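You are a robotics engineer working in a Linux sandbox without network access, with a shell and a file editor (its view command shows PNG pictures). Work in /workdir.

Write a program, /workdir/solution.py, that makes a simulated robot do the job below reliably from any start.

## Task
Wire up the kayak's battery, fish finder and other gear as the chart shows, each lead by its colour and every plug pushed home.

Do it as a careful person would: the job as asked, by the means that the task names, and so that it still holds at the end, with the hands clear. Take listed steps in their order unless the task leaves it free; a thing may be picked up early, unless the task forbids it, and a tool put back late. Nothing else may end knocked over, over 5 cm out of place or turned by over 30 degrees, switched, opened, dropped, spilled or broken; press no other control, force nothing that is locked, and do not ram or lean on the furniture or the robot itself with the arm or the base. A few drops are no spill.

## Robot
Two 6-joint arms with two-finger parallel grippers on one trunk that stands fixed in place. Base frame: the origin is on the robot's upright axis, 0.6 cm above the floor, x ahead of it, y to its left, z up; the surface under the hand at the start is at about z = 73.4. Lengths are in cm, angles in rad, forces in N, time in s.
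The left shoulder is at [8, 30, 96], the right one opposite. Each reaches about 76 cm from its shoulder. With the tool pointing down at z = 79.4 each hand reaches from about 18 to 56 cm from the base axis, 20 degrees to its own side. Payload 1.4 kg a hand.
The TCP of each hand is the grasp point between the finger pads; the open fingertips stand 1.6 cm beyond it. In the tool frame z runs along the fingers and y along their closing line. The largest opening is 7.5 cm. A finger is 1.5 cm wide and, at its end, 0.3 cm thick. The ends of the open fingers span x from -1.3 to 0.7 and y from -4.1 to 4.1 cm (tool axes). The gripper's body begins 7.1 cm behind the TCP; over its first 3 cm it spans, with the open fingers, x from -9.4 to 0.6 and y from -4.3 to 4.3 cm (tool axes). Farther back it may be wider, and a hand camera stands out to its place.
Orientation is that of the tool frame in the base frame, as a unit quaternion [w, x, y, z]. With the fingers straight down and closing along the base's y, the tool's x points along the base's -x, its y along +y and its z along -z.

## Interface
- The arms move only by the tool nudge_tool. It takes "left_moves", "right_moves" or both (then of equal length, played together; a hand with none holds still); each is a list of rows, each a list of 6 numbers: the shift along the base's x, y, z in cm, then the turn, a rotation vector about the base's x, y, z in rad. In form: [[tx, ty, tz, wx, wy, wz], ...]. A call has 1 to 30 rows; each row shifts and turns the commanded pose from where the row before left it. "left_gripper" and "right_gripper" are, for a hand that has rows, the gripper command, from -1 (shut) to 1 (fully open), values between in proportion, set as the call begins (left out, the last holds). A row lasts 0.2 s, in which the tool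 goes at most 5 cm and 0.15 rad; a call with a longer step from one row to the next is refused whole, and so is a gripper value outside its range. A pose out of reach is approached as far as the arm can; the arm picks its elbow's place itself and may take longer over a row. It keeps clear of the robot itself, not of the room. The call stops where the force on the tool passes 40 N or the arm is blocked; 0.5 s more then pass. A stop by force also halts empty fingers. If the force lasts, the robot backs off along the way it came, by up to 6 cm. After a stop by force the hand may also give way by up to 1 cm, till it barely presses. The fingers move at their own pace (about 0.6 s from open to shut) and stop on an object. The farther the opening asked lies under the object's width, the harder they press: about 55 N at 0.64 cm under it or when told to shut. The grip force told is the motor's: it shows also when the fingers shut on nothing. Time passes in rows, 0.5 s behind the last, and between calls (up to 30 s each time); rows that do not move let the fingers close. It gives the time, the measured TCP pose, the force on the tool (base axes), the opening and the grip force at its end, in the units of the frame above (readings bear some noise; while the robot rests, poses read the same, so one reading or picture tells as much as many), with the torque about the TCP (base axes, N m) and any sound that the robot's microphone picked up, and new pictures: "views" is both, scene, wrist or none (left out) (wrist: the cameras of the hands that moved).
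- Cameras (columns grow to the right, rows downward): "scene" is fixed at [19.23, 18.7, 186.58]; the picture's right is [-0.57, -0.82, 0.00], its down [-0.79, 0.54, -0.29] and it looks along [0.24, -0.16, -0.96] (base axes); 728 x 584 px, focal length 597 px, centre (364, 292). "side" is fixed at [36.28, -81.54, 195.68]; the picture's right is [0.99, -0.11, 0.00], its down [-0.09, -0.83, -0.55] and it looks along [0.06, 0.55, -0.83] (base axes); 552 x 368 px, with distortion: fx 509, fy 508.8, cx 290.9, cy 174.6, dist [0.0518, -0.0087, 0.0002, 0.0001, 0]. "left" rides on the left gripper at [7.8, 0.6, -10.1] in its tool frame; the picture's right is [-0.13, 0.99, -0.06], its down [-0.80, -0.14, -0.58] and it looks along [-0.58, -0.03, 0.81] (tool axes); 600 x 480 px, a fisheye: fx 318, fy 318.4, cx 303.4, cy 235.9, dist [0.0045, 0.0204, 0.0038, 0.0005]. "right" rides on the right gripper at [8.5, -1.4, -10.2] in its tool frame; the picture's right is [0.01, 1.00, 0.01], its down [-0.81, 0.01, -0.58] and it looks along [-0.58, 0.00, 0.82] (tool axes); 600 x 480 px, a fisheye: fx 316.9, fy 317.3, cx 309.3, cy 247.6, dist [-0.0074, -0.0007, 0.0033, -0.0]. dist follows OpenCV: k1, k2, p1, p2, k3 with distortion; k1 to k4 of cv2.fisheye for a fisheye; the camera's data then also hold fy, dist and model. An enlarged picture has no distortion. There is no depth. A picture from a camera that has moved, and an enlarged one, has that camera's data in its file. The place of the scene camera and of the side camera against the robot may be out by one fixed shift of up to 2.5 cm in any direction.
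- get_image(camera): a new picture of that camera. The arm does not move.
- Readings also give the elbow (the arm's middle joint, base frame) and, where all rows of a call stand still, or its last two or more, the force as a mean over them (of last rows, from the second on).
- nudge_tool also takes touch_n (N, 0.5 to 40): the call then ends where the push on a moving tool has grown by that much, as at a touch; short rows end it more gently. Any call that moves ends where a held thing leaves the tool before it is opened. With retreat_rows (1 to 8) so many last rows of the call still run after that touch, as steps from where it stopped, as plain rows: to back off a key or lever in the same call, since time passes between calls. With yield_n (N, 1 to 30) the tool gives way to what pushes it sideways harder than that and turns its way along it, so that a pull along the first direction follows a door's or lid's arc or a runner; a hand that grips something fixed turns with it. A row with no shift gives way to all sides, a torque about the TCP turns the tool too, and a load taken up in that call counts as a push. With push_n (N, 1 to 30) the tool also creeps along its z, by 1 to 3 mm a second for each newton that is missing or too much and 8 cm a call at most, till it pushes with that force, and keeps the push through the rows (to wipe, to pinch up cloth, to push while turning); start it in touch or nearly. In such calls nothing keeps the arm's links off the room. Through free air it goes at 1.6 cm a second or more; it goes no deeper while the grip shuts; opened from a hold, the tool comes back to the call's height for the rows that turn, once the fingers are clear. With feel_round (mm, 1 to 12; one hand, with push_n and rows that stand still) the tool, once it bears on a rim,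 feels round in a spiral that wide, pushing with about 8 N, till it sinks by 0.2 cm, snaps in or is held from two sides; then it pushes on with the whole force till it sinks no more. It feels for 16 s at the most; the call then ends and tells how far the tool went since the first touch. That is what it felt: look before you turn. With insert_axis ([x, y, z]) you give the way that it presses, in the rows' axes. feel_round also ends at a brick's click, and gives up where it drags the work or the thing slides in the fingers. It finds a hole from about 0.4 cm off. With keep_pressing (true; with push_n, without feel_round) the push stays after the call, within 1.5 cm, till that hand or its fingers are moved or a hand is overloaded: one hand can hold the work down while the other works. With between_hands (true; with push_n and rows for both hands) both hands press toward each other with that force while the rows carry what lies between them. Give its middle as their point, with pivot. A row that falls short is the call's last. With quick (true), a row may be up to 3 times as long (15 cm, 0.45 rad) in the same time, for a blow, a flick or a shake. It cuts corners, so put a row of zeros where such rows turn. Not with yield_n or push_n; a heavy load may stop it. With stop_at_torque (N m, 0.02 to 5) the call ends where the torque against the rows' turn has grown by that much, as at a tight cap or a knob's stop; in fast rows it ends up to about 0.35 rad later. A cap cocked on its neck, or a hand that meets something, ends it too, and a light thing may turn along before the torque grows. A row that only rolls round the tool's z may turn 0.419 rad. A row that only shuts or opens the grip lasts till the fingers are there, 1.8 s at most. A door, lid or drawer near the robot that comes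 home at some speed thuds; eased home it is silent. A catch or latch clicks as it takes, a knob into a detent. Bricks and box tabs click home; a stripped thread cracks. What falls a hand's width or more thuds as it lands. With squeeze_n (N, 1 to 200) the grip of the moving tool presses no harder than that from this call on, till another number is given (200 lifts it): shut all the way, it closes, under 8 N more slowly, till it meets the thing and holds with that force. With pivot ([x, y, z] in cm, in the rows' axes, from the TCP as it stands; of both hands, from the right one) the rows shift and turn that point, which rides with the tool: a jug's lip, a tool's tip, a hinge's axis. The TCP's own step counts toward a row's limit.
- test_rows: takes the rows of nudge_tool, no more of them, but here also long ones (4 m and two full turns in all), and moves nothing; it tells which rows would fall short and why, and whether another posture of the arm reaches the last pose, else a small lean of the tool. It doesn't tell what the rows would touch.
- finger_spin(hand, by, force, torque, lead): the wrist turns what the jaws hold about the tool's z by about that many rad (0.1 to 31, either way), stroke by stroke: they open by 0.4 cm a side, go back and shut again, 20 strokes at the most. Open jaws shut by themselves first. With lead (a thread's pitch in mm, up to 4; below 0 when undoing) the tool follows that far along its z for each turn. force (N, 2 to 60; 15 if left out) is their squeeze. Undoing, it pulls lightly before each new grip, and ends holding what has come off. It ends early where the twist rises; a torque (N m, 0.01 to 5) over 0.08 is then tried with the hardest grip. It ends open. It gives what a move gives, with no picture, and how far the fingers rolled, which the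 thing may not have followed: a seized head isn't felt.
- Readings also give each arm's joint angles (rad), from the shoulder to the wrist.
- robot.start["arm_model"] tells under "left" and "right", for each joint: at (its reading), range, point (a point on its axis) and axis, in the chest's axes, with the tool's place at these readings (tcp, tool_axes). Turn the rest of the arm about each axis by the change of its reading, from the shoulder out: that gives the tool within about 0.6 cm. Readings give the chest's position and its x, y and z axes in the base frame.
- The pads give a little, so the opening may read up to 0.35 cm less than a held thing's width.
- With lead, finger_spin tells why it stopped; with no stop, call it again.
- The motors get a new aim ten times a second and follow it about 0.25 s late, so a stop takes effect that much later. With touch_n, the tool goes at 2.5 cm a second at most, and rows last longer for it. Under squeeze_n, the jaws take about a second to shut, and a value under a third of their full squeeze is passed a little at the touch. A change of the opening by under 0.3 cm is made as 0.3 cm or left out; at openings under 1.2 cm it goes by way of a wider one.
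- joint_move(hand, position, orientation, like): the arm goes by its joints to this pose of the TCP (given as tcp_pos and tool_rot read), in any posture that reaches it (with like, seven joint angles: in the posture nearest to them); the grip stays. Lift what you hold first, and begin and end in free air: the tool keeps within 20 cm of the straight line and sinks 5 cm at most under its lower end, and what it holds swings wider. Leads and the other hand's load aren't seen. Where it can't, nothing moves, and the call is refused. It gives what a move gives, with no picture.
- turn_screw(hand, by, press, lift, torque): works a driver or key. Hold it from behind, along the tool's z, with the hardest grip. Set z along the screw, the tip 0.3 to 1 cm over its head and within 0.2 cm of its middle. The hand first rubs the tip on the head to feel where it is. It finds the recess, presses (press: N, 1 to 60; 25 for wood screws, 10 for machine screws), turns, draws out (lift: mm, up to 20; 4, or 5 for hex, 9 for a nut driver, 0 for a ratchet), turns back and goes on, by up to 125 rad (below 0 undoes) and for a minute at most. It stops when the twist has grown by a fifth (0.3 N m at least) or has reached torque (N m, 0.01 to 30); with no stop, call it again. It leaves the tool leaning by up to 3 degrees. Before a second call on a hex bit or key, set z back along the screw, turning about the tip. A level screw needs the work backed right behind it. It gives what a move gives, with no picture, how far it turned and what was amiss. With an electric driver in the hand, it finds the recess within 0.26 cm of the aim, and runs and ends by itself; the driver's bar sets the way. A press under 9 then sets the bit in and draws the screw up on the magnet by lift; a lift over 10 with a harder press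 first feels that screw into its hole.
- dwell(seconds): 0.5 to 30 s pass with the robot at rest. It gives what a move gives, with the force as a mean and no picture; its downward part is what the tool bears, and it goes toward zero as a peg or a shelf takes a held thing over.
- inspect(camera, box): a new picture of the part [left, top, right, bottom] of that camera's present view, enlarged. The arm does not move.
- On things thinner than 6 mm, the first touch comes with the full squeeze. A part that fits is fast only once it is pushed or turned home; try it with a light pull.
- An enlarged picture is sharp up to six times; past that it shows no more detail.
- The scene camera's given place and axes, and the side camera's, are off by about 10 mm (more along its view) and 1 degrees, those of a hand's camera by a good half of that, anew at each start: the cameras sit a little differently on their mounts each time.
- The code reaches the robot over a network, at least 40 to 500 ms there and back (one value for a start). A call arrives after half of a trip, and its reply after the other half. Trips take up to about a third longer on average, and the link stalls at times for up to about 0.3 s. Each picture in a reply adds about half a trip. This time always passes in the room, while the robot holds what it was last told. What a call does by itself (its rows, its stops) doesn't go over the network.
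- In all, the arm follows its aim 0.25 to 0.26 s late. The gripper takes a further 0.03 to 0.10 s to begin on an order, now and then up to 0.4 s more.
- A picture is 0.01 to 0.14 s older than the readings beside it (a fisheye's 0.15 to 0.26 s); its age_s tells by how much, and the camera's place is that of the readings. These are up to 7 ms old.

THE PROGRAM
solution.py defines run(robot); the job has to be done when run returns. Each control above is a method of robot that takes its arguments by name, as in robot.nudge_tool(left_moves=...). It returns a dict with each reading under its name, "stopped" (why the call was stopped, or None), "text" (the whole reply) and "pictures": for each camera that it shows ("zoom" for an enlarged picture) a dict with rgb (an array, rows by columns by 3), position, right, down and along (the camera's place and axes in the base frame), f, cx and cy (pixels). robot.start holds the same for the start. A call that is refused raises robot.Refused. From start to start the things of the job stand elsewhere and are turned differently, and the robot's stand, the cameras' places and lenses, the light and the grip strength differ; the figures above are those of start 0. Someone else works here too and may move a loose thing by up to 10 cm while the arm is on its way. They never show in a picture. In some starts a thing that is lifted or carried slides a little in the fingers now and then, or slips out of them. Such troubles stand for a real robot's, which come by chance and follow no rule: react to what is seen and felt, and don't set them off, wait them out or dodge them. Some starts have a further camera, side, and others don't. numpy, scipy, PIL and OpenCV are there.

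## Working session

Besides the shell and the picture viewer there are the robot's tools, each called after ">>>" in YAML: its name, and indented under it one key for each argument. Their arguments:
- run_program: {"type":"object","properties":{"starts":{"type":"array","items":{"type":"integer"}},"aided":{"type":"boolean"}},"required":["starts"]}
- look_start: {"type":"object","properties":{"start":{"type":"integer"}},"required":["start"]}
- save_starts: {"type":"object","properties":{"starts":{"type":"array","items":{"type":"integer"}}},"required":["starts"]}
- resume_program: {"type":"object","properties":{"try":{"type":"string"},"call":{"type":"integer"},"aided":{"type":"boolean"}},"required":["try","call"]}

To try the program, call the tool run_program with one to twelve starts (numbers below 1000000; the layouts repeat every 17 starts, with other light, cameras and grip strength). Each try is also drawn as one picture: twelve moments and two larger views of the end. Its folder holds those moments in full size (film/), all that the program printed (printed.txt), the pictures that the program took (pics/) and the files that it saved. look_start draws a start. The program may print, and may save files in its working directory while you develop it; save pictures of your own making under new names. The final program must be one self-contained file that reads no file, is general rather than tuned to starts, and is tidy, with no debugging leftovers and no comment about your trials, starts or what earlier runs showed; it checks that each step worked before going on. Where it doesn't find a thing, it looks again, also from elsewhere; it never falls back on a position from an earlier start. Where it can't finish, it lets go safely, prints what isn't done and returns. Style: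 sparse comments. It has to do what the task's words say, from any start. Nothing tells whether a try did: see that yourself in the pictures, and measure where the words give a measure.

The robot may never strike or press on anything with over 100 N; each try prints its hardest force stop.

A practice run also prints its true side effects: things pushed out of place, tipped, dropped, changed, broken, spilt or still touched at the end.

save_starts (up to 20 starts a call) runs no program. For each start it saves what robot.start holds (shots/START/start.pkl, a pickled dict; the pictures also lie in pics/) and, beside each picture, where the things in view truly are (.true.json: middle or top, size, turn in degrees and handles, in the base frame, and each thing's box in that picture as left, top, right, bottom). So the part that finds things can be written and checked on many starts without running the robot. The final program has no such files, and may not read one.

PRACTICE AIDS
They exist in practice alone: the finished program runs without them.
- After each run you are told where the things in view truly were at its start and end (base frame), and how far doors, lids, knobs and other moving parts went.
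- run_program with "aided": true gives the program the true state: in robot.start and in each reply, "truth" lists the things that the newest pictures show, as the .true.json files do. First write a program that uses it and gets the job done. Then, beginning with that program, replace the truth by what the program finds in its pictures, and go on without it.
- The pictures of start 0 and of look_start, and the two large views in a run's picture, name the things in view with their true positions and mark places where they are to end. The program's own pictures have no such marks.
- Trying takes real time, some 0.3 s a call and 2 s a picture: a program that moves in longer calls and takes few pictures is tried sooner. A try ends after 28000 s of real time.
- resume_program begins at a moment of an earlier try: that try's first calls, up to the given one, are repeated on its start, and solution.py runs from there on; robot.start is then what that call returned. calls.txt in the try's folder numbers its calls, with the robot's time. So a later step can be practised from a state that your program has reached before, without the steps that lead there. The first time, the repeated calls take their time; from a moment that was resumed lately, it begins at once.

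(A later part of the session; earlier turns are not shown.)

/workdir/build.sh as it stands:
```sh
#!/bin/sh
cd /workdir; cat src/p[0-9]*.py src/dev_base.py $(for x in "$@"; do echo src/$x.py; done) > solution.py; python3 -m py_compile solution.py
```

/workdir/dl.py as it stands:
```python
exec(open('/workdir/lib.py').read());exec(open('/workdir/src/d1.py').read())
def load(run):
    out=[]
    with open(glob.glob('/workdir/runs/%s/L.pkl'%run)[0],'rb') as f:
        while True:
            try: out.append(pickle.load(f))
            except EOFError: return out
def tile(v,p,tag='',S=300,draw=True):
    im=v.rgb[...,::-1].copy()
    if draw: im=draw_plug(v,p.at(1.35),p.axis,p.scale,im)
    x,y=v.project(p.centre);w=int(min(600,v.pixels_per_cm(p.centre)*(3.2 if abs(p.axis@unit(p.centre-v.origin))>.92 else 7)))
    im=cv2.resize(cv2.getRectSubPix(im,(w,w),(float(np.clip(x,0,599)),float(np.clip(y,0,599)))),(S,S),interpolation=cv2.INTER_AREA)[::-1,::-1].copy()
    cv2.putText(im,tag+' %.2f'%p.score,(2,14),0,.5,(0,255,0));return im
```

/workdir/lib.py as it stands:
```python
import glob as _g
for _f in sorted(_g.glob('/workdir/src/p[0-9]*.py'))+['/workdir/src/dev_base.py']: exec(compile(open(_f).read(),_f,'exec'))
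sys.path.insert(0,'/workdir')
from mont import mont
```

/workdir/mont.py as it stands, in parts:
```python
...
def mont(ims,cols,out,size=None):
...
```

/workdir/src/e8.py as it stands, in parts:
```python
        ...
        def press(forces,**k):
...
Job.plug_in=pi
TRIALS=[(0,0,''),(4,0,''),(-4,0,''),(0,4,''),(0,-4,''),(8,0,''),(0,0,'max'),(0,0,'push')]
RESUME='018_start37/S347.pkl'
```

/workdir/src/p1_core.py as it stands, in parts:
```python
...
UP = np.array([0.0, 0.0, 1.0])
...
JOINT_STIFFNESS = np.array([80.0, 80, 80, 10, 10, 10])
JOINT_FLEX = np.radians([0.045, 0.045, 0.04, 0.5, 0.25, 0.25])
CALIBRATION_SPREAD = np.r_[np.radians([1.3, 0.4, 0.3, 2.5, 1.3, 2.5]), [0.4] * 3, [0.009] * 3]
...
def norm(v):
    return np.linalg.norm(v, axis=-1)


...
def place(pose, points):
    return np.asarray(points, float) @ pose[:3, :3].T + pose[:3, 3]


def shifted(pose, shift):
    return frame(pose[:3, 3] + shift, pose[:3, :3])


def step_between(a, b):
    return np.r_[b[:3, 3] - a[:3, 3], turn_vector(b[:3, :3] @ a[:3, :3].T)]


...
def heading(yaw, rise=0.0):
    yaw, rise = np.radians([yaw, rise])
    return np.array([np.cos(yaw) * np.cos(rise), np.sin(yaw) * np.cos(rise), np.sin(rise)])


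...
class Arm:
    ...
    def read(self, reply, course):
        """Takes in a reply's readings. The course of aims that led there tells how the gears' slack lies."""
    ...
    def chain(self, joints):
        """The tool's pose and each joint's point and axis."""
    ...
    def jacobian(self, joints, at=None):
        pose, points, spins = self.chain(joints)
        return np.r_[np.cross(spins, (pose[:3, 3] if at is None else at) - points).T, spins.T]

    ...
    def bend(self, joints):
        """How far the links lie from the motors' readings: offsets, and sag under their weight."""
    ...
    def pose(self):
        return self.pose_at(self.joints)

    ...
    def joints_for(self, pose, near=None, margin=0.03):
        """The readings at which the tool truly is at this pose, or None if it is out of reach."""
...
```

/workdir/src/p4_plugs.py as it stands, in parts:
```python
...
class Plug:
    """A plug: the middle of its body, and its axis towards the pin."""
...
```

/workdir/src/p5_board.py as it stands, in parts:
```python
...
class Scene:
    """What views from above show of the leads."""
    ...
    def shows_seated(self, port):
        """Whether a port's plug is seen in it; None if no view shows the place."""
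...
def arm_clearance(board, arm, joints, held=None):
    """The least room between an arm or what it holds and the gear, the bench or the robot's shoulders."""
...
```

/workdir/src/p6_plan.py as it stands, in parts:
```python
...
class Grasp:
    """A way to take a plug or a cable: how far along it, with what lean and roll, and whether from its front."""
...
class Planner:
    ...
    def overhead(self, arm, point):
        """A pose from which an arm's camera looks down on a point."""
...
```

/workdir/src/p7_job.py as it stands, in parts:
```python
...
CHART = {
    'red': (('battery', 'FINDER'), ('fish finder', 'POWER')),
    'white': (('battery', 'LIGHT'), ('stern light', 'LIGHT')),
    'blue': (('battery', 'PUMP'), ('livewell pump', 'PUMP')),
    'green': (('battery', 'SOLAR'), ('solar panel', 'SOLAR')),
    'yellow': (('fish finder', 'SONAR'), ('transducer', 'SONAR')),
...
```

```bash
cd /workdir && cat > tmp/d.py <<'E'
exec(open('dl.py').read())
arm,port,LOG=pickle.load(open('runs/019_start37/X.pkl','rb'))
print(np.degrees(arm.limits[:,3]))
for i,(tilt,sw,f,q,aim,F,lag,T,tip) in enumerate(LOG):
    if f>=16 and i+1<len(LOG) and (abs(LOG[i+1][5][0])<4 or f==16) and abs(F[0])>5:
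        J=arm.jacobian(q);J[:3]/=100;w=np.linalg.solve(J.T,-JOINT_STIFFNESS*(aim-q));s=step_between(arm.chain(q)[0],arm.chain(aim)[0])
        print(tilt,sw,f,'err',np.degrees(aim-q).round(1),'aim4 %.0f'%np.degrees(aim[3]),'F',F,'model',w[:3].round(1),w[4].round(2),'pos %.1f rot %.1f'%(norm(s[:3]),np.degrees(norm(s[3:]))),'lag',np.degrees(lag[1:4]).round(1))
E
python3 tmp/d.py | sed 's/  */ /g'
```

```text
[-88. 88.]
0 0 16 err [ -0.5 -1.5 -5.4 -18.7 1.2 -0. ] aim4 -43 F [-15.6 -0.1 -1. ] model [-22.2 0.2 1.7] -0.8 pos 13.7 rot 25.7 lag [ 1.1 -0.8 -0.2]
0 0 24 err [ -0.8 -2.7 -7.7 -28.2 1.8 -0. ] aim4 -54 F [-20.4 -0.4 -2.4] model [-29.2 0.1 0.9] -0.57 pos 20.4 rot 38.7 lag [ 1.1 -0.8 -0.2]
4 0 16 err [ -0.5 -1.4 -5.5 -16.2 -0.1 0. ] aim4 -46 F [-16.9 0.9 1.3] model [-24.2 0.2 1.3] -1.53 pos 12.7 rot 23.2 lag [ 1.2 -1.3 2.2]
-4 0 16 err [ -0.6 -1.3 -5.4 -20.3 1.1 -0.3] aim4 -18 F [-17.4 1. 1.1] model [-24.7 0. 0.5] -1.96 pos 14.1 rot 27.0 lag [ 1.4 -1.3 1.9]
-4 0 20 err [ -0.7 -2.1 -6.4 -25.7 1.5 -0.2] aim4 -24 F [-21.5 -0.2 1. ] model [-27.2 -0. -0.1] -1.61 pos 17.8 rot 34.2 lag [ 1.4 -1.3 1.9]
0 4 16 err [ -0.8 -1.4 -5.5 -19.3 -0.1 0.1] aim4 -22 F [-22.3 0.3 4.5] model [-25.2 -0.5 0.3] -2.12 pos 13.8 rot 26.2 lag [ 1.5 -2. 2.9]
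0 4 20 err [ -0.9 -2.1 -6.3 -25. 0.3 0.2] aim4 -28 F [-24.6 0.9 2.7] model [-26. -0.9 0.1] -1.33 pos 17.4 rot 33.4 lag [ 1.5 -2. 2.9]
0 -4 16 err [ 0.2 -2. -6.2 -17.1 0.4 -0.4] aim4 -24 F [-17.6 0.8 -0.2] model [-27.6 2.8 -3.9] -3.43 pos 14.0 rot 25.3 lag [ 1.6 -2.7 4.1]
0 -4 20 err [ -0.4 -1.4 -7.8 -23.2 0.5 -0.7] aim4 -32 F [-29.1 0. 5.2] model [-38.9 1.7 0.9] -4.2 pos 17.6 rot 32.4 lag [ 1.6 -2.7 4.1]
8 0 16 err [ -0.4 -0.7 -5.3 -16.1 0.2 -0.3] aim4 -27 F [-25. 0.9 9.8] model [-27. 1. 1.] -2.66 pos 11.9 rot 22.1 lag [ 1.4 -1.9 5.9]
8 0 20 err [ -0.6 -1.2 -6.1 -21.6 0.5 -0.2] aim4 -32 F [-30.9 -0.1 10.8] model [-28.8 0.5 1.5] -1.98 pos 15.3 rot 28.9 lag [ 1.4 -1.9 5.9]
0 0 16 err [ -0.4 -0.4 -5.2 -19.5 -0.1 -0.2] aim4 -9 F [-21.8 -0.4 5. ] model [-28.7 0.9 2.2] -3.02 pos 12.8 rot 25.0 lag [ 2.2 -2.1 5. ]
0 0 16 err [ -0.5 -0.7 -4.8 -20.4 -0.4 -0.3] aim4 -10 F [-23.3 0.3 4.9] model [-24.5 -0. 2.2] -1.91 pos 13.1 rot 25.9 lag [ 2.1 -2.5 5.2]
```

```bash
cd /workdir && sed -i 's/0.04, 0.5, 0.25, 0.25\])/0.04, 0.22, 0.22, 0.22])/' src/p1_core.py && python3 - <<'E'
s=open('src/e8.py').read()
a=s.index("        last=0\n");b=s.index("FO=Rig")
s=s[:a]+'''        for fs in ([2,3,3],[6,9,9,9],[12,15,15,15],[18,18,18],[24,24,18,18],[27,27,18,18],[30,30,18,18],[30,30,30,18],[30]*6+[18],[9,18,18],[28],[18,18],[9,0,0]):
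            print(fs,end=' ');r,d=press(fs);print()
            if r['stopped']: lag=arm.aim-arm.joints
'''+s[b:]
s=s.replace("TRIALS=[","TRIALS=[(0,0,'')];_=[");open('src/e9.py','w').write(s)
E
./build.sh d1 e9
```

```text
(no output)
```

>>> resume_program:
  try: "018_start37"
  call: 347

```text
start 37: the program ran to its end; ended at 671 s after 32 calls; force stops 0; side effects: yellow lead a is still touched; picture: runs/020_start37/film.png
truly, at the start (base frame, cm): white lead middle [38.4, -14.8, 74.5]; white plug middle [41.6, 15.0, 74.9], turned 18.0 degrees; white plug middle [35.5, -44.4, 74.9], turned -176.0 degrees; blue lead middle [40.6, -31.2, 74.5]; blue plug middle [40.5, -10.7, 74.9], turned -7.0 degrees; blue plug middle [41.7, -51.7, 74.9], turned 170.0 degrees; yellow lead middle [35.2, 14.2, 74.5]; yellow plug middle [39.1, 29.9, 74.9], turned -126.0 degrees; yellow plug middle [34.5, -2.1, 74.9], turned -83.0 degrees; green lead middle [48.8, -31.5, 74.5]; green plug middle [43.7, -16.6, 74.9], turned -123.0 degrees; green plug middle [49.9, -47.1, 74.9], turned 74.0 degrees; red lead middle [44.7, 26.5, 74.5]; red plug middle [52.0, 39.7, 74.9], turned -56.0 degrees; red plug middle [47.1, 11.4, 74.9], turned -129.0 degrees; kayak battery middle [60.6, -8.2, 82.8], turned -88.0 degrees
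truly, at the end (base frame, cm): white lead middle [38.3, -14.8, 74.5]; white plug middle [41.6, 14.9, 74.9], turned -2.0 degrees; white plug middle [35.6, -44.4, 74.9], turned 178.0 degrees; blue lead middle [43.8, -23.5, 76.5]; blue plug middle [52.8, -10.8, 78.4], turned -34.0 degrees; blue plug middle [52.4, -36.2, 78.4], turned -174.0 degrees; yellow lead middle [42.3, 21.4, 76.9]; yellow plug middle [51.0, 26.3, 78.4], turned -21.0 degrees; yellow plug middle [50.8, 15.9, 78.4], turned 148.0 degrees; green lead middle [48.8, -31.5, 74.5]; green plug middle [43.7, -16.6, 74.9], turned -123.0 degrees; green plug middle [49.9, -47.1, 74.9], turned 74.0 degrees; red lead middle [42.0, 7.9, 75.8]; red plug middle [40.4, 23.1, 74.9], turned -10.0 degrees; red plug middle [52.5, -1.4, 78.4], turned 176.0 degrees; kayak battery middle [60.6, -8.2, 82.8], turned -88.0 degrees
```

```bash
cd /workdir && grep -v -e '   ends' -e '^seated' -e '^ *$' -e '^  File' -e '^    ' runs/020*/printed.txt | sed 's/0\./\./g'
```

```text
[347] LOOK cpu0
[350] examine L y[39.9 38.3 74.5] y76 r-2 s.70 -> ( y[4.  38.4 74.4] y77 r-0 s.89 ) 
[352] take G(l l45 r0) y[4.  38.4 74.4] y77 r-0 s.89 -> y[-.29  .    1.51] y-180 r45 s.73 w1.27
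   ring [-.01 -.04] r.89 sh1.00 
TRIAL 0 0  y[-.33 -.04  1.47] y180 r45 s1.25
[2, 3, 3] 3/3:.08 
[6, 9, 9, 9] 9/10:.24 
[12, 15, 15, 15] 15/13:.20 
[18, 18, 18] 18/16:.34 
[24, 24, 18, 18] 18/17:.41 
[27, 27, 18, 18] 18/16:.88(.04 -.07 p1.3 y.0) SNAP 
[30, 30, 18, 18] 18/1:1.02 stopped in row 5 (left hand): the arm was blocked; the commanded pose is now the measured one
[30, 30, 30, 18] 18/0:1.06 stopped in row 9 (left hand): the arm was blocked; the commanded pose is now the measured one
[30, 30, 30, 30, 30, 30, 18] 18/-0:1.06 stopped in row 9 (left hand): the arm was blocked; the commanded pose is now the measured one
[9, 18, 18] 18/24:.95 
[28] 28/1:1.09 stopped in row 3 (left hand): the arm was blocked; the commanded pose is now the measured one
[18, 18] 18/25:1.01 
[9, 0, 0] 0/-2:1.03(.26 .06 p1.1 y.3) 
Traceback (most recent call last):
ZeroDivisionError
DONE 4 cpu 6.025497038 real 61.933568477630615
```

```bash
cd /workdir
for r in 36 37 45; do grep -A3 'take.*!!' runs/018_start$r/printed.txt | grep -e take -e LOOK | cut -c1-50 | tr '\n' ' ' ; echo; done | sed 's/cpu[0-9]*/\n/g' | head -30; cat > tmp/e.py <<'E'
exec(open('dl.py').read())
D=pickle.load(open('runs/018_start36/S182.pkl','rb')) if os.path.exists('runs/018_start36/S182.pkl') else pickle.load(open(sorted(glob.glob('runs/018_start36/S18*.pkl'))[0],'rb'))
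b=D['job']['board'];arm=D['arms'][1]
for p in b.ports.values(): print(p,p.centre,end='; ')
for c,y in (((46.9,-43.2,74.9),-83),((38.3,-35.4,75),-86),((44.6,-18.6,75),-77)):
    p=Plug('red',np.array(c),heading(y),1);print()
    for P in (D['job']['planner'].overhead(arm,p.centre),shifted(Grasp(arm,-.6,45).pose(p),UP*5.5),Grasp(arm,-.6,45).pose(p)):
        q=arm.joints_for(P);pose,piv,sp=arm.chain(q+arm.bend(q))
        print(np.degrees(q).round(),'%.1f'%arm_clearance(b,arm,q),piv[2:].round(1).tolist(),sp[4],place(pose,[-4.4,0,-16.6]))
E
python3 tmp/e.py | sed 's/  */ /g'
```

```text
[187] take G(r l45 r0) g[ 46.9 -43.2  74.9] y-83 r [188] LOOK 
 [372] take G(r l45 r0) w[ 44.6 -18.6  75. ] y-77 r [378] LOOK 
 [478] take G(r l48 r12) g[ 46.1 -22.7  74.9] y-53  [482] LOOK 
 [509] take G(l l48 r0) g[ 36.4 -23.7  75.2] y-103  [511] LOOK 
 [580] take G(l l48 r0) g[ 36.6 -21.9  75.1] y-102  [582] LOOK 
 [588] take G(l l48 r0) w[30.4 39.6 75. ] y103 r1 s [590] LOOK 
 [595] take G(l l15 r0) y~[39.8 19.9 74.6] y-91 r0  [598] LOOK 
 
[456] take G(r l15 r0) r~[38.  12.  74.1] y85 r0 s [459] LOOK 
 [513] take G(r l48 r0) r[34.5 17.5 74.6] y82 r-1 s [517] LOOK 
 [524] take G(r l48 r0) w[40.5  9.1 74.6] y81 r-4 s [528] LOOK 
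 [535] take G(r l48 r0) r[34.4 17.4 74.6] y81 r-2 s [539] LOOK 
 [562] take G(r l15 r0) r~[33.7 13.3 74.1] y93 r0 s [565] LOOK 
 [572] take G(r l48 r0) w[40.5  9.1 74.6] y81 r-3 s [576] LOOK 
 [583] take G(r l15 r0) w[40.5  9.1 74.6] y81 r-3 s [587] LOOK 
 [594] take G(r l15 r0) r~[34.  11.  74.1] y89 r0 s [597] LOOK 
 [604] take G(r l48 r0) r[33.6 17.  74.6] y86 r-2 s [608] LOOK 
 [615] take G(r l15 r0) w~[40.4  5.5 74.1] y81 r0 s [618] LOOK 
 [625] take G(r l15 r0) r~[33.7  8.8 74.1] y82 r0 s 
[577] take G(r l15 r0) w~[33.3  1.9 74.5] y79 r0 s [580] LOOK 
 
transducer SONAR [49.4 34.01 78.22]; fish finder SONAR [49.37 23.6 78.31]; fish finder POWER [49.5 18.34 78.21]; battery FINDER [47.36 3.41 78.25]; battery LIGHT [47.96 -1.17 78.32]; battery PUMP [48.56 -5.81 78.3 ]; battery SOLAR [ 49.16 -10.47 78.26]; solar panel SOLAR [ 50.8 -18.81 78.21]; livewell pump PUMP [ 50.98 -28.29 78.19]; stern light LIGHT [ 51.05 -36.26 78.19]; 
[-16. 57. 51. 70. 92. 0.] 2.4 [[29.1, -37.4, 110.2], [53.0, -45.2, 107.9], [56.7, -46.4, 100.5], [53.0, -45.2, 97.0]] [-0.95 0.31 0. ] [ 52.99 -45.17 100.5 ]
[ -2. 35. 101. 30. 136. 74.] 1.0 [[23.3, -31.4, 117.4], [44.2, -33.1, 103.4], [49.5, -33.6, 96.9], [46.0, -35.7, 93.6]] [-0.98 0.08 -0.2 ] [ 45.68 -33.26 96.11]
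[ -2. 43. 103. 21. 136. 74.] 0.7 [[26.0, -31.6, 115.3], [44.2, -33.1, 97.9], [49.5, -33.6, 91.4], [46.0, -35.7, 88.1]] [-0.98 0.08 -0.2 ] [ 45.68 -33.26 90.61]

[-7. 32. 95. 51. 92. 0.] 1.6 [[21.9, -32.6, 118.3], [44.6, -36.4, 108.0], [48.5, -37.1, 100.6], [44.6, -36.4, 97.1]] [-0.99 0.17 0. ] [ 44.61 -36.46 100.6 ]
[ 11. 25. 118. 40. 137. 96.] 6.6 [[19.1, -28.1, 119.9], [38.1, -25.3, 103.6], [41.5, -24.8, 95.9], [37.8, -27.9, 93.7]] [-0.99 -0.14 0.07] [ 37.6 -25.41 96.21]
[ 11. 34. 121. 28. 137. 96.] 1.1 [[22.6, -27.6, 117.9], [38.1, -25.3, 98.1], [41.5, -24.8, 90.4], [37.8, -27.9, 88.2]] [-0.99 -0.14 0.07] [ 37.6 -25.41 90.71]

[ 27. 38. 86. 55. 92. -71.] 2.2 [[22.5, -22.3, 116.9], [43.9, -12.2, 108.0], [47.5, -10.6, 100.6], [43.9, -12.2, 97.1]] [-0.91 -0.42 0. ] [ 43.88 -12.24 100.6 ]
[ 33. 47. 81. 67. 135. 114.] 1.4 [[24.4, -19.3, 114.0], [44.2, -7.8, 103.3], [45.6, -6.9, 95.1], [42.9, -11.3, 93.7]] [-0.83 -0.48 0.28] [42.34 -8.84 96.21]
[ 33. 53. 83. 59. 135. 114.] 1.1 [[26.0, -18.3, 111.8], [44.2, -7.8, 97.8], [45.6, -6.9, 89.6], [42.9, -11.3, 88.2]] [-0.83 -0.48 0.28] [42.34 -8.84 90.71]
```

```bash
cd /workdir && cat > tmp/f.py <<'E'
exec(open('dl.py').read())
T=[]
for run in ('018_start45','018_start36','018_start37'):
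    for x in load(run):
        if x[0]=='fit' and len(x[2])==2:
            n,v,p,up,sp,re,r=x[1:]
            if r.score<.6: T+=[tile(w,r,run[-2:]+' %d'%n,230) for w in v]
print(len(T));mont(T[:24],8,'tmp/a.jpg')
E
python3 tmp/f.py
```

```text
24
```

View /workdir/tmp/a.jpg

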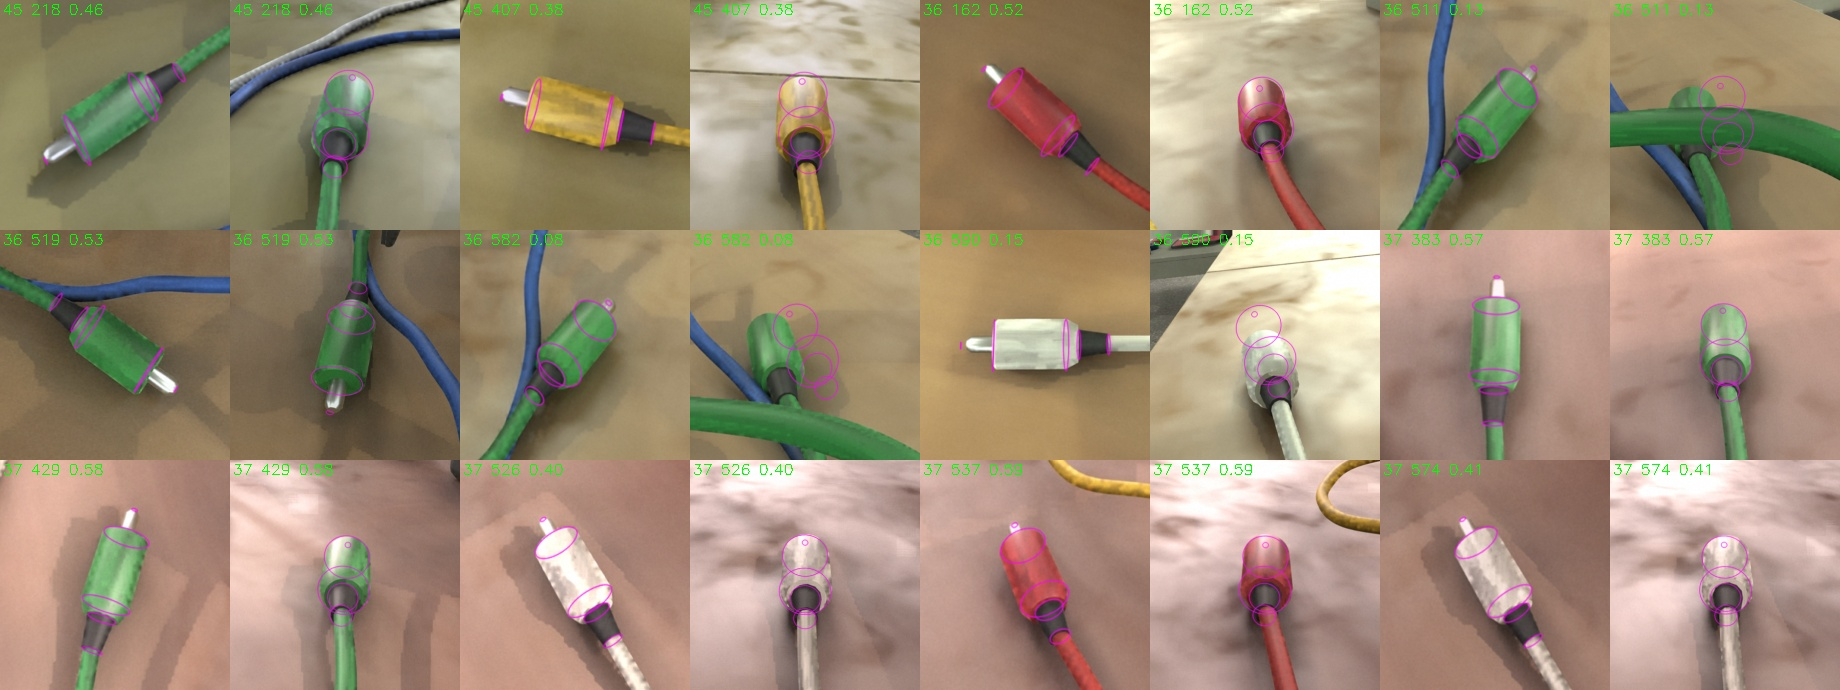

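```bash
cd /workdir && cat > tmp/g.py <<'E'
exec(open('dl.py').read())
want={n:c for c in CHART for n in CHART[c]}
import collections
R=collections.defaultdict(list);ims=[]
for run in ('018_start45','018_start37'):
    L=[x for x in load(run) if x[0]=='look']
    for _,n,views,b in L[::3]:
        S=Scene.__new__(Scene);S.board=b;S.views=views
        for name,p in b.ports.items():
            had=p.colour;p.colour=want[name];s=S.shows_seated(p);p.colour=had
            if s is not None: R[want[name],bool(had)].append(s)
    ims+=[v.rgb[::-1,::-1,::-1] for v in L[-1][2]]
for k in sorted(R): print(k,len(R[k]),np.percentile(R[k],[0,10,50,90,100]))
mont(ims,2,'tmp/a.jpg',(750,600))
E
python3 tmp/g.py
```

```text
('blue', False) 10 [0.15 0.15 0.19 0.21 0.23]
('blue', True) 21 [0.45 0.47 0.5  0.53 0.56]
('green', False) 9 [0.11 0.12 0.18 0.21 0.21]
('green', True) 9 [0.34 0.38 0.43 0.45 0.45]
('red', False) 11 [0.15 0.17 0.19 0.19 0.2 ]
('red', True) 21 [0.42 0.44 0.52 0.6  0.62]
('white', False) 28 [0.25 0.26 0.28 0.4  0.42]
('white', True) 4 [0.64 0.65 0.68 0.71 0.72]
('yellow', False) 16 [0.17 0.19 0.21 0.24 0.25]
('yellow', True) 16 [0.44 0.45 0.5  0.55 0.6 ]
```

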